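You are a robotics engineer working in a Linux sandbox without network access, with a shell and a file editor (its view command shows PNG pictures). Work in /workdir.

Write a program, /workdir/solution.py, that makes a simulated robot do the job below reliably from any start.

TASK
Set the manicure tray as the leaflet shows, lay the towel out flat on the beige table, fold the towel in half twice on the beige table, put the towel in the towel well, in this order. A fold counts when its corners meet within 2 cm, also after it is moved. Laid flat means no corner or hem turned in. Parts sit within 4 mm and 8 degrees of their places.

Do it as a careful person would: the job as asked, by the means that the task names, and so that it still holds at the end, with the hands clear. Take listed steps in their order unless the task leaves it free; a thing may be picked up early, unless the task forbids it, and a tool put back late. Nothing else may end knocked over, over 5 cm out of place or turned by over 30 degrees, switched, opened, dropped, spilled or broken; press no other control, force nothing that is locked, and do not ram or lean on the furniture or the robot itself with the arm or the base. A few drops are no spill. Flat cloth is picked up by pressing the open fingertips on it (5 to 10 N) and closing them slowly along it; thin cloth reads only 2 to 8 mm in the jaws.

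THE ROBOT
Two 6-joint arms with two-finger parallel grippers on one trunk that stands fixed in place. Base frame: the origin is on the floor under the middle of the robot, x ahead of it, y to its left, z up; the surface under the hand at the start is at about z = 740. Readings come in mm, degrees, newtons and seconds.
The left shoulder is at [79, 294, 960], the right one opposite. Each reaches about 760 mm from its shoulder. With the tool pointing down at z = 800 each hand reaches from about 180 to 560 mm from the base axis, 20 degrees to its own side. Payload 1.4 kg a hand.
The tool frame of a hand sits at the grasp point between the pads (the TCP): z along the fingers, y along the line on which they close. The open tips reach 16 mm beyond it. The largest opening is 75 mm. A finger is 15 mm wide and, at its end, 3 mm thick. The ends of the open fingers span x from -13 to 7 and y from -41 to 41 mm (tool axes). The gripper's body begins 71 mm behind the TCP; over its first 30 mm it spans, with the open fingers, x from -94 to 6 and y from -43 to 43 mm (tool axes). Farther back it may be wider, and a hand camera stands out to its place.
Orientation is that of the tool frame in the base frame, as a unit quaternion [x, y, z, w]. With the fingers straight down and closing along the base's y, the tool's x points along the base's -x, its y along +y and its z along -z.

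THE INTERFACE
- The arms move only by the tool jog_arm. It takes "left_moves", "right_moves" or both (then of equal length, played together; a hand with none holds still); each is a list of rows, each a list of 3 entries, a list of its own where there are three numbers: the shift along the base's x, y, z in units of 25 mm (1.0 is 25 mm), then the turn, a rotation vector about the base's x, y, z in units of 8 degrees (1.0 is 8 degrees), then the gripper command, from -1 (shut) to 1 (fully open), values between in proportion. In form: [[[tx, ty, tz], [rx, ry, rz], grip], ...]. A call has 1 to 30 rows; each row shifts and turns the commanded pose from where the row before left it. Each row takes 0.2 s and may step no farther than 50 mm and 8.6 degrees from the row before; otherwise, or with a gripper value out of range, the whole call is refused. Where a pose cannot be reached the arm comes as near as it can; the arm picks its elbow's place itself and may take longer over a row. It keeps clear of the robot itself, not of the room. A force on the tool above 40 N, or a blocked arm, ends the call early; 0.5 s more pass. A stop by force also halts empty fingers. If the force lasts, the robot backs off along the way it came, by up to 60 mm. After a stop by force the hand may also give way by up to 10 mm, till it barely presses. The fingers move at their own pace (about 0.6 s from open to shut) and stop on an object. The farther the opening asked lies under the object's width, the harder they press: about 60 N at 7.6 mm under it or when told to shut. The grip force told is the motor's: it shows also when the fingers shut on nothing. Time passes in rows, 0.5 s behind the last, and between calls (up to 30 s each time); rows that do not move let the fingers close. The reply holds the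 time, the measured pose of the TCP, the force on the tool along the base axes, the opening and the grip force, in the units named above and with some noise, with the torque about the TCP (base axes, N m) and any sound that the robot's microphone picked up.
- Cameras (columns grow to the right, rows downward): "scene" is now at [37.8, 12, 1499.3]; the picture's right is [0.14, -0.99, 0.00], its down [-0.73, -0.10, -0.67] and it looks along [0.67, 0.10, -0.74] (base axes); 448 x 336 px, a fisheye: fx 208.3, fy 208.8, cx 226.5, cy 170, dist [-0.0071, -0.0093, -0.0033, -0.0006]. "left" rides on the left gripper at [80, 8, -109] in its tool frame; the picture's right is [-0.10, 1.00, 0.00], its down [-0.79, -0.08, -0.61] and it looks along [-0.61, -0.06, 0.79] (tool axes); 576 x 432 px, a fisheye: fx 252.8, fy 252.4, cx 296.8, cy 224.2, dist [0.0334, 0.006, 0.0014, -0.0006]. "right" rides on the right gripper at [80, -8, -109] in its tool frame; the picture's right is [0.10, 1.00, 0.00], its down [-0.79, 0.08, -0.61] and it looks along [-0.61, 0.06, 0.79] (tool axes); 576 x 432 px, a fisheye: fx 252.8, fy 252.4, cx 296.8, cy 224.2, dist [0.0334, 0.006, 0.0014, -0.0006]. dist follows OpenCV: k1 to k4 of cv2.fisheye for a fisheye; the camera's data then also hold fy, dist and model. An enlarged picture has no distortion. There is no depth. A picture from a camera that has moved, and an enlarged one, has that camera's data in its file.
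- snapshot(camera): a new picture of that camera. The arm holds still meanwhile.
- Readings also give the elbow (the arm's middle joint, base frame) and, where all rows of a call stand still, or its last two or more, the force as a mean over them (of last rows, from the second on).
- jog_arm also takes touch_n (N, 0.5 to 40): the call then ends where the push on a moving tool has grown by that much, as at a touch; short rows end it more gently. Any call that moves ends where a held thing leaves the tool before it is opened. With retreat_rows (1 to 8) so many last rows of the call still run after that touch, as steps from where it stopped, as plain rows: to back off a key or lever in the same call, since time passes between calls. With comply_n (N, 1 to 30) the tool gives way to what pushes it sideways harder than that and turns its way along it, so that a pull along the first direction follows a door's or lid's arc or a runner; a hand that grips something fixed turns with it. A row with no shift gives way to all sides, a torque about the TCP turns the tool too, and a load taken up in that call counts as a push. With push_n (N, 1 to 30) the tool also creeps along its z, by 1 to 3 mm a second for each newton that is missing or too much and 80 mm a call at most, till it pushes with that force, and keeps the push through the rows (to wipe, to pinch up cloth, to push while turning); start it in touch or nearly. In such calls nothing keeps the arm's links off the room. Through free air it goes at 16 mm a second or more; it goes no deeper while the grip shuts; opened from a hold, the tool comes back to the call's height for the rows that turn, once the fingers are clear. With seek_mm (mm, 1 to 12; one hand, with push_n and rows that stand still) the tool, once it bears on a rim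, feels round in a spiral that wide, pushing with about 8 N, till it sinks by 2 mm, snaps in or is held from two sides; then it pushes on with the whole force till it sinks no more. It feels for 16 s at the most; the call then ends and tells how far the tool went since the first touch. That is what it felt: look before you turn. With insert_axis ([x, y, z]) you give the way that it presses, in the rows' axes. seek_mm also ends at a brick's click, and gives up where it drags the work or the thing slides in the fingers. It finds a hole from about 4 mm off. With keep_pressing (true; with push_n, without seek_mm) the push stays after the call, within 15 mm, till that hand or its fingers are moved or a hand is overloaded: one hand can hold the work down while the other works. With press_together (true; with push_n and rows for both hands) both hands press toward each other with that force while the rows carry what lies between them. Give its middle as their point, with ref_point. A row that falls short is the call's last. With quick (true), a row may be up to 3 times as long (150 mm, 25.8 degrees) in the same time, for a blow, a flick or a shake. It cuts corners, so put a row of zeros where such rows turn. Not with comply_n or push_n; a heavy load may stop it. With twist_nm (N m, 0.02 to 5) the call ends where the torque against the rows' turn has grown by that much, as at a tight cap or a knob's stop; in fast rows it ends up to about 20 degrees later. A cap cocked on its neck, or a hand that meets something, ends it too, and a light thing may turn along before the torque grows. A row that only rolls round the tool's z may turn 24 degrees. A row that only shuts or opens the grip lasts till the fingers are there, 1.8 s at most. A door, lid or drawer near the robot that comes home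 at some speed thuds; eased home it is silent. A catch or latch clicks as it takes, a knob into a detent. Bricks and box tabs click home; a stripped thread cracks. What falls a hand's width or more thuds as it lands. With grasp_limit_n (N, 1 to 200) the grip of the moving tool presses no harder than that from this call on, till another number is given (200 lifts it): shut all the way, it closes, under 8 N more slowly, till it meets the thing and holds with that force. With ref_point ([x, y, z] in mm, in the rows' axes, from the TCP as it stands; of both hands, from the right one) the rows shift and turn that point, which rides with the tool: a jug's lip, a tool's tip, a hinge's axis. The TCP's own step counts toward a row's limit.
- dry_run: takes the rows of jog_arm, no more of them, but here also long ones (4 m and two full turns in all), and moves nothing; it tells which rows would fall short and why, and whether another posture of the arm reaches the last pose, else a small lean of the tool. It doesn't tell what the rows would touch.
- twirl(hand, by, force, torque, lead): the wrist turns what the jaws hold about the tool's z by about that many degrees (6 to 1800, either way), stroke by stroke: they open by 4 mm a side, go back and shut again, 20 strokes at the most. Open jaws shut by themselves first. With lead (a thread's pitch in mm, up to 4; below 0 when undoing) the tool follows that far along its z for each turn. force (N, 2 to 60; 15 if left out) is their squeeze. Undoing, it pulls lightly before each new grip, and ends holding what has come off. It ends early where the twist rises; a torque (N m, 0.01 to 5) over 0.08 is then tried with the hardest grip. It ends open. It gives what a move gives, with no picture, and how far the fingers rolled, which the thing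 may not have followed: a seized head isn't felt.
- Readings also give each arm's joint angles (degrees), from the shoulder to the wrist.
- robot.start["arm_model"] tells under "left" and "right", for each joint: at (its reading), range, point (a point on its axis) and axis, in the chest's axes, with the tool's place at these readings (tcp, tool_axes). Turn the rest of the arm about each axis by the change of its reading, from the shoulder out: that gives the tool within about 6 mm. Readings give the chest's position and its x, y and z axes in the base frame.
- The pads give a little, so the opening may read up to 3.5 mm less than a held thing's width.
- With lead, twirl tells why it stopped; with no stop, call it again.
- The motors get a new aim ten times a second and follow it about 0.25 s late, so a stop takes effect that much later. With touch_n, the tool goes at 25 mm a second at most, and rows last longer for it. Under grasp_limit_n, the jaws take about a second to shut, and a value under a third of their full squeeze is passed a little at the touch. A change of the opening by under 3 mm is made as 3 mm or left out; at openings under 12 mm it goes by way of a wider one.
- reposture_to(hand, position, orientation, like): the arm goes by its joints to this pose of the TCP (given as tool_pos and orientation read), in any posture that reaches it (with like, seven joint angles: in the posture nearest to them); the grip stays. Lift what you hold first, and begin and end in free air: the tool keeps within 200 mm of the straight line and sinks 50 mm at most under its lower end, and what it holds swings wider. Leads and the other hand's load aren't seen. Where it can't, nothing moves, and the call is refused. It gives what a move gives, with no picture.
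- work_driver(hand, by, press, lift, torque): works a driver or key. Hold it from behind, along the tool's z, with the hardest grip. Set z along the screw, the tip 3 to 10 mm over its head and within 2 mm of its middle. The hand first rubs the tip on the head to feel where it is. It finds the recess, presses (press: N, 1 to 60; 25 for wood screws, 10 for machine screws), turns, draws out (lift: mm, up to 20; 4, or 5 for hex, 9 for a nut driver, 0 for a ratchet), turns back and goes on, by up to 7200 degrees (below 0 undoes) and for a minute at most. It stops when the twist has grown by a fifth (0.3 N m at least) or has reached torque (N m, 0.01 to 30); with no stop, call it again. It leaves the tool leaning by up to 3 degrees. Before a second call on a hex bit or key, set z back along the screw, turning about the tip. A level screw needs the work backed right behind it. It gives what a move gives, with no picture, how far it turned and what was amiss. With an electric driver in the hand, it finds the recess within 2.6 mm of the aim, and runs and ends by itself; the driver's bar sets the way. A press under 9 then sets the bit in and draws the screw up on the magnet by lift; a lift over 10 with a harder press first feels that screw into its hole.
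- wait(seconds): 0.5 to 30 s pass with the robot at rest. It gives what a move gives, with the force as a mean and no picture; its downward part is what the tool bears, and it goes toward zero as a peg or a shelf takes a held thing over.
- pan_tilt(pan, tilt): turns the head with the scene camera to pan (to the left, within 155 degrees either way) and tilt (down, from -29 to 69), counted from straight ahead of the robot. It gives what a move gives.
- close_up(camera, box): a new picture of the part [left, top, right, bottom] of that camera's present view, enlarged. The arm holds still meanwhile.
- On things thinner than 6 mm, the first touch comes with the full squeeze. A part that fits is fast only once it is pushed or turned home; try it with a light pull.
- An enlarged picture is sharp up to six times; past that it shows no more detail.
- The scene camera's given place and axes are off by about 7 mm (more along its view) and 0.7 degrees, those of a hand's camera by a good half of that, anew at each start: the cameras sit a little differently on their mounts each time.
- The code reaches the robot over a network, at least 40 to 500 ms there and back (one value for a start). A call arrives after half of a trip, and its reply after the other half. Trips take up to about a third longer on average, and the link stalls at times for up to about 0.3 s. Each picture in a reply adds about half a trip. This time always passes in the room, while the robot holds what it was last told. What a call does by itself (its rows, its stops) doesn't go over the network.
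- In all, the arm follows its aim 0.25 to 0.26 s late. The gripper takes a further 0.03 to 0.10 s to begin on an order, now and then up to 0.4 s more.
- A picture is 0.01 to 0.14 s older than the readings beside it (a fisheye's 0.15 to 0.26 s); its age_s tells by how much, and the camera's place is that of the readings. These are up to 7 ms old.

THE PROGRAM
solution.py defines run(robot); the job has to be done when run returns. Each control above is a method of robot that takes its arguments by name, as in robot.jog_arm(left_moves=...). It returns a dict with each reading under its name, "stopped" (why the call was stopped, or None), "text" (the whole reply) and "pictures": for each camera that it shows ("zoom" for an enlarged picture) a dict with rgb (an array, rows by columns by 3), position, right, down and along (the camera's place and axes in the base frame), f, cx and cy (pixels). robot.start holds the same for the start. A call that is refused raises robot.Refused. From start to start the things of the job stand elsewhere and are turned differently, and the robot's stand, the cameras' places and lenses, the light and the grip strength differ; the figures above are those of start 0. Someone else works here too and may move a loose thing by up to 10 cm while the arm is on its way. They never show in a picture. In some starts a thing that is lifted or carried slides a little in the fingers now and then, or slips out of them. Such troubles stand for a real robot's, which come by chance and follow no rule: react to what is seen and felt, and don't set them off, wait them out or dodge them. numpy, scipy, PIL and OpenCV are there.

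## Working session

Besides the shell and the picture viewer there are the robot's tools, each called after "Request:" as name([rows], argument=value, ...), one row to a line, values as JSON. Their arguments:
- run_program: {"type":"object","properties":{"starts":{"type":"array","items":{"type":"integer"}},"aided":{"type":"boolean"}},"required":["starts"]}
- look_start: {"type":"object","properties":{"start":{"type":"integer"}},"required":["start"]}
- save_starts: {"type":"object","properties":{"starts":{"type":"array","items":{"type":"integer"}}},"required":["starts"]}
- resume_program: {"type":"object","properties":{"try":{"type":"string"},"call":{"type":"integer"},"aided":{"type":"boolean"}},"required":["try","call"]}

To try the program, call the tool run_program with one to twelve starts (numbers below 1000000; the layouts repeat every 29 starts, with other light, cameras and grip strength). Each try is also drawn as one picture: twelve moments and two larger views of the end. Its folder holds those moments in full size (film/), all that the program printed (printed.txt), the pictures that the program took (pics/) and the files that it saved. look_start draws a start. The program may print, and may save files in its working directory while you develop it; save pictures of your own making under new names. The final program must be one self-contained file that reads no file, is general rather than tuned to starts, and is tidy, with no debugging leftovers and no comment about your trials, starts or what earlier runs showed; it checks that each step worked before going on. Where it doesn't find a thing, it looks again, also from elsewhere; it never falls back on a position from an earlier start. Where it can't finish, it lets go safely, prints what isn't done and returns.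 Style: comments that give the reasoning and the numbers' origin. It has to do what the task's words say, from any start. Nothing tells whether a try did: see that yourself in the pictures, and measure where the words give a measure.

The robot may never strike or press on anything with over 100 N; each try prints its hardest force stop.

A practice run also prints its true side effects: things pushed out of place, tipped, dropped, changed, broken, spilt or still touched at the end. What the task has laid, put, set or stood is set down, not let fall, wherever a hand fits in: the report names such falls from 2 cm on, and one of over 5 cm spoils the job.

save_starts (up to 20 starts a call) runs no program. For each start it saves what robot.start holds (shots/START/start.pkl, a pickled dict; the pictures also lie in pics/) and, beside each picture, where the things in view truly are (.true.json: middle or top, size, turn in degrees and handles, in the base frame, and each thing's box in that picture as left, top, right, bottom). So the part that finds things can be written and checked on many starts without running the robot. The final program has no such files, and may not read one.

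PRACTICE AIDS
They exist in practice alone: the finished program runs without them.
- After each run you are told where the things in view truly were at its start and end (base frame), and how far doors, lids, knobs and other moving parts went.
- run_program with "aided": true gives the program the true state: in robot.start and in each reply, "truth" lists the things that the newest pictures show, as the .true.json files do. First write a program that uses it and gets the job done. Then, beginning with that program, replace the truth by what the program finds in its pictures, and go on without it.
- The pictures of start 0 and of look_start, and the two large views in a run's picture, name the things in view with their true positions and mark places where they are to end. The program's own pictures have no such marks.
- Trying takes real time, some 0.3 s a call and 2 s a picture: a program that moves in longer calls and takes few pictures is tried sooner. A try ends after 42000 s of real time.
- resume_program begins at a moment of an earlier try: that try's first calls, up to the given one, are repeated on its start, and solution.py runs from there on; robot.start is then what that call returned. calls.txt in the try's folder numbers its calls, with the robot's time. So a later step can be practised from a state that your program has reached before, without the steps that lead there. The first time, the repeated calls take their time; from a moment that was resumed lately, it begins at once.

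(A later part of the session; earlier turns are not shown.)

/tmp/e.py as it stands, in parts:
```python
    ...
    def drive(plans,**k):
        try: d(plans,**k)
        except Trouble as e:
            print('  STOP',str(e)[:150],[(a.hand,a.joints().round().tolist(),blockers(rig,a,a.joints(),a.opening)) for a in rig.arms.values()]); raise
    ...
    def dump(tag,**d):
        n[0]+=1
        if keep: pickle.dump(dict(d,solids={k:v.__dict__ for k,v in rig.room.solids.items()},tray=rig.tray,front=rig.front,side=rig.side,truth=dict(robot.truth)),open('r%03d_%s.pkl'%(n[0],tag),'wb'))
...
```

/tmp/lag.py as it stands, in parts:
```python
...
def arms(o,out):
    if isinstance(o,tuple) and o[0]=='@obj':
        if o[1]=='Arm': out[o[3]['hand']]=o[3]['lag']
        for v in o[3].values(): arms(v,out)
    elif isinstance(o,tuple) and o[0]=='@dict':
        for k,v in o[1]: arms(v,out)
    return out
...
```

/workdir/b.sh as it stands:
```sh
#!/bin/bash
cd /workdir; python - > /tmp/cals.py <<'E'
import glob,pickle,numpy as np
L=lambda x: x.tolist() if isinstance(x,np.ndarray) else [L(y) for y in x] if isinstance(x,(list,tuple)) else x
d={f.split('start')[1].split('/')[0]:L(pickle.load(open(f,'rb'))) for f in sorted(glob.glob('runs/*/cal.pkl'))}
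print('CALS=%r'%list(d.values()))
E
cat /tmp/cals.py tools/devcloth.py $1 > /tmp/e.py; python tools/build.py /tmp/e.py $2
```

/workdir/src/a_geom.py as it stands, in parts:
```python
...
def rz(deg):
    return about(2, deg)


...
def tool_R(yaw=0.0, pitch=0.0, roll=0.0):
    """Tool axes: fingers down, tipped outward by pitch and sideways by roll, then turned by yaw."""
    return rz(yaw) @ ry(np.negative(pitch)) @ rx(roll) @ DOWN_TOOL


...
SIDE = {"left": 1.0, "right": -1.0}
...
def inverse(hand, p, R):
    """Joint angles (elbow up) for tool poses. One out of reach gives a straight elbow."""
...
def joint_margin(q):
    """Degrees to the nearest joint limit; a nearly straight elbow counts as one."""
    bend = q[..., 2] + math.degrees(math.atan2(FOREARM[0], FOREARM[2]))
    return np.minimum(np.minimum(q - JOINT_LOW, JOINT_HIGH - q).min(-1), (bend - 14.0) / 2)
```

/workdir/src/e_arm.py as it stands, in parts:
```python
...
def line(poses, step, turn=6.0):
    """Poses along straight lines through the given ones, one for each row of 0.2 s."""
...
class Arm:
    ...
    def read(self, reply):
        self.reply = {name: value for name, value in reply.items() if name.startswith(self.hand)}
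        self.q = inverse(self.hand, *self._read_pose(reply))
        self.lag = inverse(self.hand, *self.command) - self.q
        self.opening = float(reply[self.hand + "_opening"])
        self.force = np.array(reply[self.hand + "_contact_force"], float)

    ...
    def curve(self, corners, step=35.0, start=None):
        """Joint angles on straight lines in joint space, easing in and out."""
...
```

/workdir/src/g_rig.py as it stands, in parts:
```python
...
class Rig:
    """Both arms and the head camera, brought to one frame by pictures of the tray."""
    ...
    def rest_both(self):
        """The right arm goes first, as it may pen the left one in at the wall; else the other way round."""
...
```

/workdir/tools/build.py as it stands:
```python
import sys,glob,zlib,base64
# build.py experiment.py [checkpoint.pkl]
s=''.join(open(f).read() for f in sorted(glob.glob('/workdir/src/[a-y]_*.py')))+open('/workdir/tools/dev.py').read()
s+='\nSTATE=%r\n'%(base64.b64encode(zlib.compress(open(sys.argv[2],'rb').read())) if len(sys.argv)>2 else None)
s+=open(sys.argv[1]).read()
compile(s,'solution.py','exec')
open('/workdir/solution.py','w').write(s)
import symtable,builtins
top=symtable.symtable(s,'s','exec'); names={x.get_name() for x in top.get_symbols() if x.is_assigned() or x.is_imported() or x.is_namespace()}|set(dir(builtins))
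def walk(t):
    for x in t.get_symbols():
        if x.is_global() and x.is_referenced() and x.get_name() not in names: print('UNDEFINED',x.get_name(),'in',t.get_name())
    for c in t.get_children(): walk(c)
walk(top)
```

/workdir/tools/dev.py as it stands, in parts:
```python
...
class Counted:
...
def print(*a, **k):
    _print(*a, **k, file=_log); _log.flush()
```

```bash
cd /workdir && cat > exp25.py <<'E'
def run(robot):
    robot=Counted(robot); rig=Rig(robot); A=list(rig.arms.values()); log=[]
    def go(qs,still=1):
        n=max(len(q) for q in qs); before=[a.q.copy() for a in A]
        if min(joint_margin(np.array(q)).min() for q in qs)<2: return print('skip move')
        try: drive({a:(list(q)+[q[-1]]*(n+still-len(q)),[1.0]*(n+still)) for a,q in zip(A,qs)})
        except Trouble as e: return print('T',e)
        for a,b in zip(A,before): log.append((a.hand,b,a.q.copy(),a.lag.copy(),a.force.copy(),n))
    try:
        rig.rest_both()
        for r,z,pitch,spin,roll in ((230,930,0,0,0),(330,930,15,40,0),(400,930,5,-60,0),(430,930,40,0,20),(520,930,30,70,-15),(580,930,45,0,0),(630,940,60,0,0),(300,990,20,-20,30)):
            H=[0,-32]; P=[np.array([60,300*SIDE[a.hand],z])+r*rz(h)[:,0] for a,h in zip(A,H)]; R=[tool_R(h,pitch,roll)@rz(spin) for h in H]
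            Q=[inverse(a.hand,p,x) for a,p,x in zip(A,P,R)]
            print(r,Q[0])
            if min(joint_margin(q) for q in Q)<3: print('skip',r); continue
            go([a.curve([q],35.0,a.q) for a,q in zip(A,Q)])
            for d in ([0,0,45],[0,0,0],[0,0,20],[-40,0,20],[0,0,20],[0,30,20],[0,0,0],[0,0,0]):
                go([[inverse(a.hand,*x) for x in line([a.command,(p+rz(h)@np.array(d,float),x)],7.0)] for a,p,x,h in zip(A,P,R,H)])
            for s in (1,-1):
                go([[q+s*k*np.array([0,0,0,4,4,4]) for k in (.5,1)] for q in Q])
            for s in (1,-1):
                go([[q+s*k*np.array([2,-2.5,-2.5,0,0,0]) for k in (.5,1)] for q in Q])
    except Exception as e: print('EXC',repr(e))
    finally: pickle.dump(log,open('lag.pkl','wb'))
E
./b.sh exp25.py && python - <<'E'
import sys; sys.path.insert(0,'/workdir')
exec(open('/workdir/src/a_geom.py').read())
np.set_printoptions(precision=1,suppress=True)
for r,z,pitch,spin,roll in ((230,930,0,0,0),(330,930,15,40,0),(400,930,5,-60,0),(430,930,40,0,20),(520,930,30,70,-15),(580,930,45,0,0),(630,940,60,0,0),(300,990,20,-20,30)):
    q=inverse('left',np.array([60+r,300,z]),tool_R(0,pitch,roll)@rz(spin)); print(r,q,joint_margin(q))
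E
```

```text
230 [  0.    1.6  24.4 -26.   -0.    0. ] 24.027802699166497
330 [ -5.1   7.5  17.9 -40.3   1.3 -35.1] 38.338705667215386
400 [  5.3  29.8 -12.  -22.8  -0.5  54.7] 20.78661696544762
430 [ -8.9  13.9  18.1 -69.1  25.6   7.5] 40.179857066241915
520 [  0.4  32.1 -10.8 -51.3 -15.2 -70.4] 25.739849188013082
580 [  0.   40.3 -19.7 -65.7  -0.    0. ] 21.294567814586678
630 [  0.   42.4 -15.7 -86.7  -0.    0. ] 23.275355031840952
300 [-13.7   1.8  13.1 -26.6  33.8  35.6] 24.604853306294512
```

Request:
run_program(starts=[0,1,2,3,5,7], aided=true)

```text
start 0: the program ran to its end; ended at 193 s after 109 calls; force stops 0; side effects: none; picture: runs/049_start0/film.png
truly, at the start (base frame, mm): manicure tray middle [425.0, 16.0, 752.0], turned -89.0 degrees; hand lotion bottle middle [605.0, -326.0, 768.0], turned -117.0 degrees; cleanser bottle middle [430.0, -504.0, 782.0], turned 74.0 degrees; shine block middle [542.0, -382.0, 782.0], turned 152.0 degrees; salon file middle [522.0, -215.0, 805.0], turned -90.0 degrees; soaking cup middle [308.0, -430.0, 761.0], turned -95.0 degrees; cuticle cream jar middle [244.0, -225.0, 766.0], turned -176.0 degrees; dappen pot middle [470.0, -406.0, 758.0], turned 161.0 degrees; cuticle pusher middle [375.0, -295.0, 806.0], turned -90.0 degrees; towel middle [410.0, 228.0, 764.0], its own corners [[500.0, 294.0, 744.0], [417.0, 238.0, 743.0], [254.0, 177.0, 750.0], [454.0, 303.0, 762.0]], 28% lying open; beige table top [627.0, -390.0, 740.0], turned -90.0 degrees; towel well top [363.0, 15.0, 746.0], turned -89.0 degrees; manicure board middle [410.0, -255.0, 754.0], turned -90.0 degrees
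truly, at the end (base frame, mm): manicure tray middle [425.0, 16.0, 752.0], turned -89.0 degrees; hand lotion bottle middle [605.0, -326.0, 768.0], turned -117.0 degrees; cleanser bottle middle [430.0, -504.0, 782.0], turned 74.0 degrees; shine block middle [542.0, -382.0, 782.0], turned 152.0 degrees; salon file middle [522.0, -215.0, 805.0], turned -90.0 degrees; soaking cup middle [308.0, -430.0, 761.0], turned -95.0 degrees; cuticle cream jar middle [244.0, -225.0, 766.0], turned -176.0 degrees; dappen pot middle [470.0, -406.0, 758.0], turned 161.0 degrees; cuticle pusher middle [375.0, -295.0, 806.0], turned -90.0 degrees; towel middle [410.0, 228.0, 764.0], its own corners [[500.0, 294.0, 744.0], [417.0, 238.0, 743.0], [254.0, 177.0, 750.0], [454.0, 303.0, 762.0]], 28% lying open; beige table top [627.0, -390.0, 740.0], turned -90.0 degrees; towel well top [363.0, 15.0, 746.0], turned -89.0 degrees; manicure board middle [410.0, -255.0, 754.0], turned -90.0 degrees

start 1: the program ran to its end; ended at 206 s after 109 calls; force stops 0; side effects: none; picture: runs/049_start1/film.png
truly, at the start (base frame, mm): manicure tray middle [385.0, -49.0, 752.0], turned -91.0 degrees; hand lotion bottle middle [468.0, -427.0, 758.0], turned 4.0 degrees; cleanser bottle middle [348.0, -471.0, 782.0], turned -127.0 degrees; shine block middle [304.0, -408.0, 782.0], turned -79.0 degrees; salon file middle [524.0, -246.0, 805.0], turned -88.0 degrees; soaking cup middle [529.0, -316.0, 769.0], turned 127.0 degrees; cuticle cream jar middle [515.0, -491.0, 762.0], turned 22.0 degrees; dappen pot middle [458.0, -296.0, 766.0], turned -3.0 degrees; cuticle pusher middle [379.0, -332.0, 806.0], turned -88.0 degrees; towel middle [475.0, 195.0, 764.0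], its own corners [[572.0, 256.0, 744.0], [485.0, 208.0, 743.0], [319.0, 156.0, 749.0], [517.0, 267.0, 763.0]], 25% lying open; beige table top [627.0, -440.0, 740.0], turned -90.0 degrees; towel well top [324.0, -47.0, 746.0], turned -91.0 degrees; manicure board middle [413.0, -290.0, 754.0], turned -88.0 degrees
truly, at the end (base frame, mm): manicure tray middle [385.0, -49.0, 752.0], turned -91.0 degrees; hand lotion bottle middle [468.0, -427.0, 758.0], turned 4.0 degrees; cleanser bottle middle [348.0, -471.0, 782.0], turned -127.0 degrees; shine block middle [304.0, -408.0, 782.0], turned -79.0 degrees; salon file middle [524.0, -246.0, 805.0], turned -88.0 degrees; soaking cup middle [529.0, -316.0, 769.0], turned 127.0 degrees; cuticle cream jar middle [515.0, -491.0, 762.0], turned 22.0 degrees; dappen pot middle [458.0, -296.0, 766.0], turned -3.0 degrees; cuticle pusher middle [379.0, -332.0, 806.0], turned -88.0 degrees; towel middle [475.0, 195.0, 764.0], its own corners [[572.0, 256.0, 744.0], [485.0, 208.0, 743.0], [319.0, 156.0, 749.0], [517.0, 267.0, 763.0]], 25% lying open; beige table top [627.0, -440.0, 740.0], turned -90.0 degrees; towel well top [324.0, -47.0, 746.0], turned -91.0 degrees; manicure board middle [413.0, -290.0, 754.0], turned -88.0 degrees

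start 2: the program ran to its end; ended at 220 s after 109 calls; force stops 0; side effects: none; picture: runs/049_start2/film.png
truly, at the start (base frame, mm): manicure tray middle [395.0, -58.0, 752.0], turned -5.0 degrees; hand lotion bottle middle [490.0, -350.0, 797.0], turned 58.0 degrees; cleanser bottle middle [382.0, -529.0, 782.0], turned 90.0 degrees; shine block middle [285.0, -410.0, 790.0], turned -176.0 degrees; salon file middle [466.0, -303.0, 805.0], turned -89.0 degrees; soaking cup middle [197.0, -516.0, 761.0], turned 81.0 degrees; cuticle cream jar middle [536.0, -460.0, 762.0], turned -140.0 degrees; dappen pot middle [444.0, -489.0, 758.0], turned -60.0 degrees; cuticle pusher middle [319.0, -385.0, 806.0], turned -89.0 degrees; towel middle [360.0, 171.0, 764.0], its own corners [[473.0, 206.0, 745.0], [372.0, 177.0, 743.0], [197.0, 188.0, 755.0], [425.0, 215.0, 757.0]], 28% lying open; beige table top [577.0, -490.0, 740.0], turned -90.0 degrees; towel well top [390.0, -120.0, 746.0], turned -5.0 degrees; manicure board middle [354.0, -344.0, 754.0], turned -89.0 degrees
truly, at the end (base frame, mm): manicure tray middle [395.0, -58.0, 752.0], turned -5.0 degrees; hand lotion bottle middle [490.0, -350.0, 797.0], turned 58.0 degrees; cleanser bottle middle [382.0, -529.0, 782.0], turned 90.0 degrees; shine block middle [285.0, -410.0, 790.0], turned -176.0 degrees; salon file middle [466.0, -303.0, 805.0], turned -89.0 degrees; soaking cup middle [197.0, -516.0, 761.0], turned 81.0 degrees; cuticle cream jar middle [536.0, -460.0, 762.0], turned -140.0 degrees; dappen pot middle [444.0, -489.0, 758.0], turned -60.0 degrees; cuticle pusher middle [319.0, -385.0, 806.0], turned -89.0 degrees; towel middle [360.0, 171.0, 764.0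], its own corners [[473.0, 206.0, 745.0], [372.0, 177.0, 743.0], [197.0, 188.0, 755.0], [425.0, 215.0, 757.0]], 28% lying open; beige table top [577.0, -490.0, 740.0], turned -90.0 degrees; towel well top [390.0, -120.0, 746.0], turned -5.0 degrees; manicure board middle [354.0, -344.0, 754.0], turned -89.0 degrees

start 3: the program ran to its end; ended at 196 s after 109 calls; force stops 0; side effects: none; picture: runs/049_start3/film.png
truly, at the start (base frame, mm): manicure tray middle [488.0, -43.0, 752.0], turned -84.0 degrees; hand lotion bottle middle [423.0, -278.0, 797.0], turned 151.0 degrees; cleanser bottle middle [356.0, -348.0, 790.0], turned -85.0 degrees; shine block middle [517.0, -322.0, 790.0], turned -95.0 degrees; salon file middle [573.0, -265.0, 805.0], turned -90.0 degrees; soaking cup middle [524.0, -560.0, 761.0], turned -2.0 degrees; cuticle cream jar middle [588.0, -424.0, 762.0], turned 129.0 degrees; dappen pot middle [270.0, -370.0, 754.0], turned 82.0 degrees; cuticle pusher middle [425.0, -345.0, 806.0], turned -90.0 degrees; towel middle [472.0, 150.0, 766.0], its own corners [[540.0, 233.0, 743.0], [466.0, 158.0, 743.0], [331.0, 70.0, 764.0], [493.0, 233.0, 763.0]], 26% lying open; beige table top [677.0, -440.0, 740.0], turned -90.0 degrees; towel well top [427.0, -49.0, 746.0], turned -84.0 degrees; manicure board middle [460.0, -305.0, 754.0], turned -90.0 degrees
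truly, at the end (base frame, mm): manicure tray middle [488.0, -43.0, 752.0], turned -84.0 degrees; hand lotion bottle middle [423.0, -278.0, 797.0], turned 151.0 degrees; cleanser bottle middle [356.0, -348.0, 790.0], turned -85.0 degrees; shine block middle [517.0, -322.0, 790.0], turned -95.0 degrees; salon file middle [573.0, -265.0, 805.0], turned -90.0 degrees; soaking cup middle [524.0, -560.0, 761.0], turned -2.0 degrees; cuticle cream jar middle [588.0, -424.0, 762.0], turned 129.0 degrees; dappen pot middle [270.0, -370.0, 754.0], turned 82.0 degrees; cuticle pusher middle [425.0, -345.0, 806.0], turned -90.0 degrees; towel middle [472.0, 150.0, 766.0], its own corners [[540.0, 233.0, 743.0], [466.0, 158.0, 743.0], [331.0, 70.0, 764.0], [493.0, 233.0, 763.0]], 26% lying open; beige table top [677.0, -440.0, 740.0], turned -90.0 degrees; towel well top [427.0, -49.0, 746.0], turned -84.0 degrees; manicure board middle [460.0, -305.0, 754.0], turned -90.0 degrees

start 5: the program ran to its end; ended at 191 s after 108 calls; force stops 0; side effects: none; picture: runs/049_start5/film.png
truly, at the start (base frame, mm): manicure tray middle [424.0, -66.0, 752.0], turned 158.0 degrees; hand lotion bottle middle [599.0, -324.0, 789.0], turned -165.0 degrees; cleanser bottle middle [351.0, -320.0, 790.0], turned 54.0 degrees; shine block middle [454.0, -308.0, 790.0], turned 57.0 degrees; salon file middle [505.0, -312.0, 805.0], turned -90.0 degrees; soaking cup middle [295.0, -590.0, 761.0], turned 169.0 degrees; cuticle cream jar middle [403.0, -465.0, 760.0], turned 0.0 degrees; dappen pot middle [583.0, -477.0, 758.0], turned -157.0 degrees; cuticle pusher middle [357.0, -392.0, 806.0], turned -90.0 degrees; towel middle [467.0, 153.0, 764.0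], its own corners [[565.0, 207.0, 745.0], [471.0, 163.0, 743.0], [314.0, 137.0, 744.0], [520.0, 223.0, 757.0]], 25% lying open; beige table top [627.0, -490.0, 740.0], turned -90.0 degrees; towel well top [447.0, -9.0, 746.0], turned 158.0 degrees; manicure board middle [392.0, -352.0, 754.0], turned -90.0 degrees
truly, at the end (base frame, mm): manicure tray middle [424.0, -66.0, 752.0], turned 158.0 degrees; hand lotion bottle middle [599.0, -324.0, 789.0], turned -165.0 degrees; cleanser bottle middle [351.0, -320.0, 790.0], turned 54.0 degrees; shine block middle [454.0, -308.0, 790.0], turned 57.0 degrees; salon file middle [505.0, -312.0, 805.0], turned -90.0 degrees; soaking cup middle [295.0, -590.0, 761.0], turned 169.0 degrees; cuticle cream jar middle [403.0, -465.0, 760.0], turned 0.0 degrees; dappen pot middle [583.0, -477.0, 758.0], turned -157.0 degrees; cuticle pusher middle [357.0, -392.0, 806.0], turned -90.0 degrees; towel middle [467.0, 153.0, 764.0], its own corners [[565.0, 207.0, 745.0], [471.0, 163.0, 743.0], [314.0, 137.0, 744.0], [520.0, 223.0, 757.0]], 25% lying open; beige table top [627.0, -490.0, 740.0], turned -90.0 degrees; towel well top [447.0, -9.0, 746.0], turned 158.0 degrees; manicure board middle [392.0, -352.0, 754.0], turned -90.0 degrees

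start 7: the program ran to its end; ended at 227 s after 109 calls; force stops 0; side effects: none; picture: runs/049_start7/film.png
truly, at the start (base frame, mm): manicure tray middle [424.0, 35.0, 752.0], turned -157.0 degrees; hand lotion bottle middle [531.0, -418.0, 789.0], turned 126.0 degrees; cleanser bottle middle [388.0, -378.0, 755.0], turned 1.0 degrees; shine block middle [341.0, -256.0, 790.0], turned 56.0 degrees; salon file middle [523.0, -215.0, 805.0], turned -90.0 degrees; soaking cup middle [272.0, -341.0, 766.0], turned -170.0 degrees; cuticle cream jar middle [461.0, -367.0, 762.0], turned -144.0 degrees; dappen pot middle [293.0, -261.0, 766.0], turned -168.0 degrees; cuticle pusher middle [375.0, -295.0, 806.0], turned -90.0 degrees; towel middle [515.0, 238.0, 768.0], its own corners [[599.0, 310.0, 744.0], [519.0, 248.0, 743.0], [372.0, 165.0, 763.0], [547.0, 315.0, 751.0]], 23% lying open; beige table top [627.0, -390.0, 740.0], turned -90.0 degrees; towel well top [400.0, 92.0, 746.0], turned -157.0 degrees; manicure board middle [410.0, -255.0, 754.0], turned -90.0 degrees
truly, at the end (base frame, mm): manicure tray middle [424.0, 35.0, 752.0], turned -157.0 degrees; hand lotion bottle middle [531.0, -418.0, 789.0], turned 126.0 degrees; cleanser bottle middle [388.0, -378.0, 755.0], turned 1.0 degrees; shine block middle [341.0, -256.0, 790.0], turned 56.0 degrees; salon file middle [523.0, -215.0, 805.0], turned -90.0 degrees; soaking cup middle [272.0, -341.0, 766.0], turned -170.0 degrees; cuticle cream jar middle [461.0, -367.0, 762.0], turned -144.0 degrees; dappen pot middle [293.0, -261.0, 766.0], turned -168.0 degrees; cuticle pusher middle [375.0, -295.0, 806.0], turned -90.0 degrees; towel middle [515.0, 238.0, 768.0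], its own corners [[599.0, 310.0, 744.0], [519.0, 248.0, 743.0], [372.0, 165.0, 763.0], [547.0, 315.0, 751.0]], 23% lying open; beige table top [627.0, -390.0, 740.0], turned -90.0 degrees; towel well top [400.0, 92.0, 746.0], turned -157.0 degrees; manicure board middle [410.0, -255.0, 754.0], turned -90.0 degrees
```

```bash
cd /workdir && cat runs/049_start0/log.txt | head -20; cat > /tmp/lag.py <<'E'
import glob,pickle,numpy as np
exec(open('/workdir/src/a_geom.py').read())
np.set_printoptions(precision=2,suppress=True,linewidth=200)
import matplotlib; matplotlib.use('Agg')
E
python -c "import matplotlib" ; python - <<'E'
import glob,pickle,numpy as np
np.set_printoptions(precision=2,suppress=True,linewidth=200)
L=pickle.load(open('/workdir/runs/049_start0/lag.pkl','rb'))
for h,b,q,lag,f,n in L:
    if h=='right': print(n,'q',q[:5].round(0),'dq',(q-b).round(1),'lag',lag,'f',f.round(1))
E
```

```text
DBG resync left (np.float64(9.066896532183442), 2.123369600044583)
230 [  0.    1.6  24.4 -26.   -0.    0. ]
330 [ -5.1   7.5  17.9 -40.3   1.3 -35.1]
400 [  5.3  29.8 -12.  -22.8  -0.5  54.7]
430 [ -8.9  13.9  18.1 -69.1  25.6   7.5]
520 [  0.4  32.1 -10.8 -51.3 -15.2 -70.4]
580 [  0.   40.3 -19.7 -65.7  -0.    0. ]
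630 [  0.   42.4 -15.7 -86.7  -0.    0. ]
300 [-13.7   1.8  13.1 -26.6  33.8  35.6]
16 q [-32.   1.  23. -26.  -0.] dq [-32.2  46.5  18.8   8.7  -0.2   0.5] lag [-0.42  0.64  1.01  0.36  0.37 -0.74] f [-0.1  1.   2.8]
7 q [-32.   1.  17. -17.  -0.] dq [-0.   0.  -6.8  9.8  0.1  0. ] lag [-0.4  -0.61 -1.22  0.84  0.29 -0.74] f [-2.1  1.4 -2.7]
7 q [-32.   1.  24. -25.  -0.] dq [-0.1 -0.1  7.1 -8.8  0.   0.2] lag [-0.33  0.69  0.77 -0.67  0.25 -0.93] f [ 0.1 -0.8  2.9]
3 q [-32.   1.  22. -22.  -0.] dq [ 0.   0.  -2.   3.3 -0.  -0.2] lag [-0.38 -0.11 -1.06  0.65  0.27 -0.77] f [-1.8  2.4 -3.1]
6 q [-32.  -7.  28. -21.  -0.] dq [-0.1 -7.9  6.4  0.8 -0.   0.1] lag [-0.25 -1.04  0.79  0.45  0.3  -0.9 ] f [ 4.2 -2.2  1.3]
6 q [-32.   0.  22. -22.  -0.] dq [ 0.1  7.  -6.3 -0.3  0.  -0.2] lag [-0.4   0.69 -1.07  0.22  0.28 -0.75] f [-3.3  2.4 -0.9]
5 q [-26.   1.  21. -22.  -0.] dq [ 5.5  0.5 -0.7  0.1  0.1 -5.8] lag [ 0.37  0.59 -0.73  0.18  0.23 -1.16] f [-4.7  1.  -2.9]
6 q [-31.   1.  24. -25.  -0.] dq [-5.3  0.2  2.7 -3.8 -0.1  4.1] lag [-0.56  0.76  0.79 -0.63  0.34  0.97] f [1.6 1.1 1.7]
1 q [-31.   1.  24. -25.  -0.] dq [-0.   0.   0.  -0.   0.   0.1] lag [-0.56  0.74  0.79 -0.61  0.34  0.86] f [2.1 0.9 2.3]
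2 q [-32.   1.  24. -22.   3.] dq [-0.1  0.2  0.   2.9  3.4  3.8] lag [-0.47  0.51  0.77  0.46  0.98  1.04] f [0.3 1.2 1.1]
2 q [-31.   1.  24. -29.  -3.] dq [ 0.  -0.2  0.2 -6.8 -5.9 -6.1] lag [-0.5   0.67  0.59 -0.75 -1.12 -0.88] f [-0.6  0.   2.2]
2 q [-30.   0.  23. -26.  -1.] dq [ 1.2 -0.7 -1.1  2.8  2.   2.3] lag [ 0.28 -1.1  -0.82  0.46  0.85  0.8 ] f [-1.   0.1 -3.1]
2 q [-34.   3.  26. -26.  -1.] dq [-3.4  3.1  3.5  0.2  0.2  0.1] lag [-0.31  0.77  0.73  0.22  0.62  0.66] f [0.2 1.1 1.4]
8 q [-37.   7.  19. -40.   1.] dq [ -3.    3.4  -7.3 -13.3   1.3 -33.2] lag [-0.36  0.82 -1.04 -0.84  0.62 -1.25] f [-4.1  4.  -1.3]
7 q [-37.   7.  10. -31.   1.] dq [ 0.  -0.1 -9.1  8.4  0.1 -0.3] lag [-0.36 -0.24 -1.02  0.89  0.53 -0.9 ] f [-2.5  2.1 -2.5]
7 q [-37.   7.  17. -39.   1.] dq [-0.  -0.   7.1 -8.3 -0.1  0. ] lag [-0.32  0.92  0.96 -0.97  0.61 -0.91] f [0.  1.5 2.7]
3 q [-37.   7.  15. -37.   1.] dq [-0.  -0.  -1.6  2.7 -0.  -0. ] lag [-0.31  0.25 -1.27  0.89  0.63 -0.89] f [-2.3  2.6 -2.5]
6 q [-37.  -1.  22. -36.   1.] dq [-0.6 -7.2  6.8  0.4  0.1  0.1] lag [-0.43 -1.15  0.95  0.09  0.72 -0.31] f [ 4.5 -2.5  1.4]
6 q [-37.   6.  15. -36.   1.] dq [ 0.4  6.7 -7.2 -0.1 -0.1 -0.2] lag [-0.09  0.74 -0.9   0.6   0.6  -0.79] f [-4.2  2.5 -2. ]
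5 q [-32.   6.  15. -37.   1.] dq [ 4.9 -0.2  0.2 -0.1 -0.2 -4.9] lag [ 0.38  0.62 -0.78  0.62 -0.62 -1.1 ] f [-2.9  1.6 -1.6]
6 q [-37.   6.  17. -40.   1.] dq [-4.5  0.5  1.9 -3.   0.1  3.2] lag [-0.45  1.08  0.76 -0.82  0.64  0.89] f [0.4 0.4 2. ]
1 q [-37.   6.  17. -40.   1.] dq [-0.  0. -0. -0.  0.  0.] lag [-0.43  1.04  0.79 -0.8   0.64  0.87] f [0.  0.9 1.4]
2 q [-37.   7.  17. -37.   4.] dq [-0.   0.2 -0.   2.6  3.6  3.7] lag [-0.43  0.82  0.79  0.63  0.99  1.16] f [1.2 0.7 0.8]
2 q [-37.   7.  17. -43.  -2.] dq [-0.  -0.1  0.1 -6.3 -6.  -5.8] lag [-0.43  0.89  0.71 -1.11 -1.05 -1.03] f [-0.1  0.6  2.6]
2 q [-35.   7.  16. -41.   0.] dq [ 1.3 -0.1 -1.2  2.5  2.1  2. ] lag [ 0.25 -1.54 -0.55  0.35  0.85  0.93] f [-0.3 -1.3 -3.2]
2 q [-39.  10.  19. -41.   1.] dq [-3.3  3.1  3.5  0.   0.2  0.1] lag [-0.42  0.36  0.94  0.33  0.68  0.79] f [0.1 1.1 0.7]
20 q [-27.  29. -11. -23.   0.] dq [ 11.8  19.  -30.5  17.2  -0.5  89.4] lag [ 0.18  1.13 -0.94  0.7  -0.62  1.22] f [-6.   3.3 -1.6]
7 q [-27.  29. -21. -13.   0.] dq [  0.    0.1 -10.3  10.2   0.2   0.2] lag [ 0.17  1.26 -1.23  0.87 -0.79  0.99] f [-7.1  3.3 -2.7]
7 q [-27.  29. -13. -22.   0.] dq [ 0.   0.2  8.2 -8.6 -0.1  0.1] lag [ 0.16  0.89  1.12 -0.87 -0.69  0.89] f [ 0.6 -0.9  2.5]
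3 q [-27.  29. -15. -19.   0.] dq [ 0.  -0.  -2.3  2.9  0.1 -0. ] lag [ 0.14  0.74 -0.92  0.68 -0.75  0.9 ] f [-5.3  3.1 -3.5]
6 q [-26.  22.  -4. -22.   0.] dq [ 0.4 -7.1 11.7 -2.7 -0.1 -0.1] lag [ 0.32 -1.6   0.96 -0.74 -0.69  0.39] f [ 5.1 -3.4  1. ]
6 q [-26.  29. -15. -19.   0.] dq [ -0.1   6.7 -11.7   2.7  -0.   -0. ] lag [-0.18  1.11 -0.93  0.71 -0.61  1.  ] f [-7.3  3.7 -2.7]
5 q [-23.  29. -17. -18.  -0.] dq [ 3.7  0.9 -1.5  0.6 -0.2 -2.4] lag [ 0.29  1.2  -0.96  0.63 -0.75 -0.77] f [-7.2  2.6 -2. ]
6 q [-26.  29. -13. -22.  -0.] dq [-3.3  0.   3.9 -3.7 -0.   2.3] lag [-0.55  0.31  1.02 -0.7  -0.37  1.1 ] f [ 2.7 -0.6  1.2]
1 q [-26.  29. -13. -22.  -0.] dq [-0.  -0.1  0.2 -0.2 -0.   0. ] lag [-0.53  0.43  0.81 -0.45 -0.35  1.09] f [2.7 0.1 2.2]
2 q [-26.  30. -13. -19.   3.] dq [ 0.   0.2 -0.3  3.1  2.7  4. ] lag [-0.54  0.23  1.1   0.43  0.93  1.05] f [ 1.5 -0.4  1.7]
2 q [-26.  29. -13. -26.  -4.] dq [-0.  -0.2  0.3 -6.7 -6.1 -5.9] lag [-0.52  0.38  0.84 -0.86 -0.93 -1.03] f [-0.4 -0.3  2.3]
2 q [-25.  29. -14. -23.  -1.] dq [ 1.3 -0.1 -1.5  3.   2.2  2.1] lag [ 0.17 -2.02 -0.21  0.18  0.9   0.85] f [ 0.9 -0.4 -2.3]
2 q [-28.  32. -11. -23.  -1.] dq [-3.3  2.2  3.7  0.1  0.3  0.1] lag [-0.55  0.78  1.11  0.08  0.57  0.78] f [ 1.4 -0.1  1.2]
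13 q [-40.  16.  17. -68.  24.] dq [-12.1 -15.7  27.2 -44.9  25.3 -45.4] lag [-0.68 -1.85  1.51 -1.4   1.29 -0.99] f [ 4.5 -3.8  0.3]
7 q [-40.  14.  11. -59.  24.] dq [-0.1 -2.2 -6.   8.3  0.2 -0.1] lag [-0.62 -1.94 -0.24  0.28  1.12 -0.88] f [ 1.1  0.3 -3. ]
7 q [-40.  14.  16. -68.  24.] dq [-0.1  0.1  5.9 -8.1  0.   0.1] lag [-0.51  0.25  1.63 -1.59  1.1  -0.98] f [1.1 0.  2.1]
3 q [-40.  14.  15. -65.  24.] dq [ 0.  -0.1 -1.1  2.5 -0.1 -0.1] lag [-0.54 -0.87 -0.54  0.33  1.19 -0.9 ] f [-1.7  2.2 -3. ]
6 q [-41.   6.  23. -65.  25.] dq [-1.  -7.6  7.5  0.3  0.8  0.3] lag [-0.58 -1.58  1.49 -0.84  1.03 -0.23] f [ 5.  -2.7  0.7]
6 q [-41.  12.  15. -65.  25.] dq [ 0.5  5.9 -7.4 -0.3 -0.2 -0.4] lag [-0.01  0.79 -0.59  0.29  0.59 -0.83] f [-4.3  3.9 -1.7]
5 q [-36.  12.  16. -66.  24.] dq [ 4.6 -0.   0.1 -0.5 -1.4 -3.8] lag [ 0.07 -0.18  0.84 -1.38 -0.92 -1.04] f [-0.4 -0.1  0.7]
6 q [-40.  13.  16. -68.  24.] dq [-3.9  1.2  0.9 -2.   0.7  2.2] lag [-0.67  0.8   1.67 -1.57  1.25  0.84] f [-0.1  1.1  2.7]
1 q [-40.  13.  16. -68.  24.] dq [-0.   0.1 -0.  -0.   0.1  0. ] lag [-0.64  0.68  1.72 -1.56  1.12  0.84] f [0.5 0.8 3.1]
2 q [-40.  13.  17. -66.  28.] dq [-0.  -0.1  0.5  1.7  3.6  3.6] lag [-0.6   0.77  1.24  0.71  1.51  1.24] f [0.6 0.2 1.5]
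2 q [-40.  13.  17. -72.  22.] dq [ 0.1  0.1  0.2 -6.  -5.7 -5.8] lag [-0.66  0.71  1.07 -1.27 -0.8  -0.95] f [-1.2  0.7  2.6]
2 q [-39.  13.  16. -70.  24.] dq [ 1.3 -0.1 -0.7  2.3  2.   1.9] lag [ 0.09 -1.71 -0.68  0.46  1.23  1.11] f [ 0.7  0.1 -3.4]
2 q [-42.  16.  20. -69.  24.] dq [-3.2  2.4  3.4  0.2  0.1  0.2] lag [-0.69  0.93  0.87  0.29  1.17  0.86] f [ 0.5 -0.5  1.8]
14 q [-32.  31. -10. -51. -14.] dq [ 10.5  15.5 -30.1  18.  -38.5 -75.7] lag [ 0.16  1.15 -0.38  0.16 -1.08 -1.35] f [-7.7  4.2 -2.2]
7 q [-32.  31. -20. -42. -14.] dq [ 0.1 -0.  -9.6  9.9 -0.1 -0.2] lag [ 0.1   0.63 -0.25  0.26 -0.97 -1.12] f [-7.   3.7 -2.8]
7 q [-32.  31. -12. -50. -14.] dq [-0.   0.1  7.8 -8.3  0.1 -0.2] lag [ 0.14  1.04  1.36 -1.36 -1.03 -0.93] f [-0.2 -0.6  2.6]
3 q [-32.  31. -14. -47. -14.] dq [ 0.1 -0.1 -2.1  2.6 -0.1 -0. ] lag [ 0.08  0.63 -0.42  0.31 -0.95 -0.91] f [-5.9  2.  -2.1]
6 q [-32.  24.  -2. -50. -14.] dq [-0.  -6.9 11.9 -2.8  0.  -0.1] lag [ 0.16 -1.76  1.42 -1.3  -1.01 -0.85] f [ 6.  -4.5  0.9]
6 q [-32.  31. -14. -47. -14.] dq [  0.1   6.6 -12.1   3.   -0.1   0. ] lag [ 0.05  0.99 -0.23  0.11 -0.91 -0.85] f [-6.4  4.1 -2.5]
5 q [-28.  31. -15. -46. -16.] dq [ 3.8  0.6 -0.9  1.2 -1.8 -3.4] lag [ 0.13  0.96 -0.33  0.37 -1.   -0.95] f [-5.6  2.6 -2.5]
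6 q [-31.  31. -13. -50. -16.] dq [-3.2  0.1  2.7 -3.8  0.2  1.6] lag [-0.51  0.76  1.87 -1.57  0.64  0.9 ] f [0.7 0.5 2. ]
1 q [-31.  31. -12. -50. -16.] dq [ 0.  -0.1  0.2 -0.3 -0.   0.1] lag [-0.51  0.85  1.64 -1.3   0.67  0.8 ] f [1.4 0.1 3.5]
2 q [-31.  31. -12. -48. -12.] dq [ 0.  -0.   0.5  2.1  4.   3.7] lag [-0.52  0.86  1.17  0.58  0.72  1.15] f [0.3 0.7 1.5]
2 q [-31.  31. -12. -54. -18.] dq [-0.   0.1 -0.1 -6.  -6.  -5.9] lag [-0.48  0.74  1.27 -1.39 -1.29 -0.99] f [ 0.6 -0.1  2.8]
2 q [-30.  31. -13. -52. -16.] dq [ 1.6 -0.2 -0.8  2.2  1.8  2.1] lag [-0.08 -1.59 -0.43  0.46  0.87  0.87] f [-0.7  1.4 -3.7]
2 q [-33.  34. -10. -51. -16.] dq [-3.6  2.5  3.1  0.5  0.3  0.1] lag [-0.45  0.86  1.42 -0.09  0.61  0.73] f [0.6 0.3 2.2]
14 q [-32.  39. -20. -64.  -1.] dq [  1.    5.5 -10.1 -12.4  15.   69.8] lag [ 0.17  0.99  0.12 -2.03  0.77  1.26] f [-7.6  4.5 -0.8]
7 q [-32.  39. -29. -56.  -1.] dq [ 0.  -0.2 -9.6  7.7  0.1  0.3] lag [0.15 0.79 0.16 0.22 0.71 0.91] f [-7.3  3.3 -2. ]
7 q [-32.  39. -22. -64.  -1.] dq [-0.   0.3  7.6 -7.8  0.   0. ] lag [ 0.17  0.93  2.14 -1.9   0.69  0.9 ] f [0.7 0.  3.2]
3 q [-32.  39. -23. -61.  -1.] dq [ 0.1 -0.  -1.7  2.3 -0.1  0. ] lag [0.11 0.49 0.01 0.05 0.75 0.87] f [-7.4  3.6 -2.3]
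6 q [-32.  32. -10. -66.  -1.] dq [-0.  -7.  14.  -4.2  0.2  0. ] lag [ 0.13 -2.39  1.91 -1.73  0.59  0.85] f [ 7.8 -5.4  2.2]
6 q [-32.  39. -23. -62.  -1.] dq [  0.1   6.4 -13.5   3.8  -0.1   0. ] lag [ 0.08  1.15 -0.44  0.43  0.7   0.83] f [-7.4  4.5 -2.3]
5 q [-29.  39. -24. -61.  -2.] dq [ 3.5  0.4 -0.8  0.6 -0.8 -0.8] lag [ 0.09  0.97 -0.08  0.03 -0.93 -0.87] f [-8.4  2.8 -2.4]
6 q [-31.  39. -22. -64.  -1.] dq [-2.8  0.2  1.9 -2.5  0.5  0.6] lag [-0.59  0.94  2.26 -1.93  1.03  1.  ] f [0.7 0.3 2.5]
1 q [-31.  39. -22. -64.  -1.] dq [-0.  0. -0.  0.  0.  0.] lag [-0.59  0.91  2.3  -1.94  1.02  1.  ] f [0.7 0.9 2.7]
2 q [-31.  39. -22. -62.   3.] dq [0.  0.  0.  2.1 4.1 3.9] lag [-0.59  0.88  2.28 -0.03  0.92  1.07] f [1.  0.2 1.9]
2 q [-31.  39. -21. -68.  -3.] dq [ 0.  -0.   0.4 -5.9 -6.4 -6.1] lag [-0.61  0.88  1.84 -2.14 -0.65 -0.86] f [-0.6  0.5  1.5]
2 q [-30.  39. -22. -66.  -1.] dq [ 1.5 -0.2 -0.5  1.8  2.2  2. ] lag [-0.1  -1.46 -0.13  0.05  1.19  1.15] f [-2.8  1.4 -3.7]
2 q [-33.  42. -19. -65.  -1.] dq [-3.6  2.6  3.4  0.2  0.3  0.3] lag [-0.51  0.95  1.46 -0.18  0.85  0.84] f [0.5 0.3 1.2]
4 q [-32.  42. -17. -85.  -1.] dq [  1.5  -0.1   1.5 -19.5   0.2  -0.1] lag [ 0.02  0.68  1.43 -1.75  0.62  0.97] f [ 1.9 -1.2  2.1]
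7 q [-32.  42. -23. -78.  -1.] dq [ 0.1 -0.1 -5.8  7.2 -0.1  0.1] lag [-0.06 -0.93 -0.17  0.2   0.69  0.91] f [-3.4  2.3 -2.8]
7 q [-32.  42. -18. -85.  -1.] dq [-0.   0.2  5.3 -6.8 -0.   0. ] lag [-0.06  0.62  1.99 -2.12  0.69  0.87] f [ 1.9 -1.5  2.6]
3 q [-32.  42. -18. -83.  -1.] dq [ 0.  -0.  -0.8  1.5 -0.1  0. ] lag [-0.07 -0.33 -0.23  0.27  0.78  0.86] f [-5.3  2.3 -2.3]
6 q [-32.  34.  -5. -87.  -1.] dq [-0.1 -7.4 13.3 -3.9  0.2 -0. ] lag [-0.01 -2.26  1.8  -1.77  0.6   0.86] f [ 7.2 -5.2 -1. ]
6 q [-32.  40. -19. -83.  -1.] dq [  0.1   5.9 -13.5   4.1  -0.1  -0. ] lag [-0.08  1.18 -0.1   0.1   0.67  0.89] f [-7.7  5.4 -2.3]
5 q [-29.  41. -19. -83.  -2.] dq [ 3.2  0.4 -0.4  0.3 -1.4 -0.2] lag [ 0.08  1.04 -0.06  0.06 -0.89 -0.62] f [-8.8  3.7 -1.1]
6 q [-31.  41. -18. -85.  -1.] dq [-2.7  0.5  1.2 -1.9  1.1  0.2] lag [-0.65  1.24  2.1  -2.18  0.99  0.85] f [1.  0.2 2.9]
1 q [-31.  41. -18. -85.  -1.] dq [-0.  -0.1  0.2 -0.3  0.1  0.1] lag [-0.63  1.3   1.88 -1.84  0.9   0.79] f [ 1.8 -0.1  2.9]
2 q [-31.  41. -17. -83.   3.] dq [-0.   0.1  0.2  1.8  3.9  3.7] lag [-0.62  1.24  1.67  0.38  1.    1.09] f [-0.5  1.2  2.2]
2 q [-31.  41. -17. -89.  -3.] dq [-0.  -0.   0.1 -5.6 -6.  -5.7] lag [-0.58  1.28  1.57 -1.98 -0.96 -1.16] f [-0.9 -0.6  1. ]
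2 q [-30.  41. -18. -87.  -1.] dq [ 1.7 -0.1 -0.6  1.8  1.6  1.8] lag [-0.31 -1.09 -0.36  0.22  1.42  1.  ] f [-3.6  1.7 -2.3]
2 q [-33.  44. -15. -86.  -1.] dq [-3.7  3.2  3.   0.6  0.4  0.2] lag [-0.61  0.72  1.62 -0.43  0.98  0.77] f [-0.6  0.6  1.7]
13 q [-45.   3.  12. -27.  32.] dq [-11.2 -41.6  26.8  59.1  33.4  34.5] lag [-1.17 -0.79  1.11  0.6   1.4   1.78] f [ 3.  -1.7  1.9]
7 q [-45.   3.   3. -17.  33.] dq [-0.2  0.2 -9.4 10.4  0.2  0.5] lag [-1.02 -0.25 -0.46  0.52  1.21  1.32] f [-0.5  2.4 -2.7]
7 q [-45.   3.  12. -26.  33.] dq [-0.1 -0.1  9.2 -8.8  0.   0.2] lag [-0.89 -0.85  1.32 -0.92  1.17  1.12] f [ 2.7 -2.   2. ]
3 q [-45.   3.   9. -23.  33.] dq [ 0.1  0.1 -2.9  3.2 -0.1 -0.1] lag [-1.01 -0.83 -0.44  0.46  1.23  1.24] f [-0.4  1.6 -2.8]
6 q [-47.  -5.  15. -21.  33.] dq [-2.  -7.7  5.7  1.8  0.4  2.3] lag [-1.1  -1.15  1.47  0.46  1.24  1.47] f [ 3.  -2.4  2.3]
6 q [-45.   1.   9. -21.  33.] dq [ 1.3  6.  -5.4 -0.6 -0.  -0.7] lag [-0.31  0.85 -0.78 -0.76  0.84 -0.34] f [-4.2  3.9 -1.9]
5 q [-40.   1.   9. -25.  33.] dq [ 5.7 -0.2  0.2 -3.8 -0.1 -6.6] lag [-0.23 -1.2   1.59 -0.94 -0.46 -0.43] f [ 2.8 -4.8  2.5]
6 q [-45.   1.  12. -26.  33.] dq [-4.8  0.2  2.2 -0.5  0.1  4.7] lag [-1.18  0.74  1.47 -1.03  0.82  1.58] f [0.3 1.  1.9]
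1 q [-45.   1.  12. -26.  33.] dq [ 0.  -0.1  0.1 -0.1 -0.1 -0. ] lag [-1.19  0.82  1.37 -0.91  0.91  1.61] f [0.2 0.4 2.2]
2 q [-45.   1.  12. -23.  36.] dq [-0.1  0.2 -0.   2.3  3.6  3.6] lag [-1.13  0.59  1.39  0.76  1.32  2.06] f [1.4 0.  1.5]
2 q [-45.   1.  12. -29.  31.] dq [ 0.  -0.1  0.1 -6.1 -5.8 -5.6] lag [-1.14  0.68  1.24 -1.13 -0.91 -0.3 ] f [-0.8  1.7  0.6]
2 q [-43.   1.  11. -27.  32.] dq [ 1.4 -0.5 -1.   2.3  1.8  1.9] lag [-0.52 -1.35 -0.28  0.6   1.32  1.77] f [ 0.1  0.5 -3.6]
2 q [-47.   4.  15. -27.  33.] dq [-3.5  3.   3.8  0.   0.3  0.3] lag [-1.05  0.61  0.91  0.55  1.07  1.43] f [0.5 1.  0.8]Traceback (most recent call last):
  File "<string>", line 1, in <module>
    import matplotlib
ModuleNotFoundError: No module named 'matplotlib'
```

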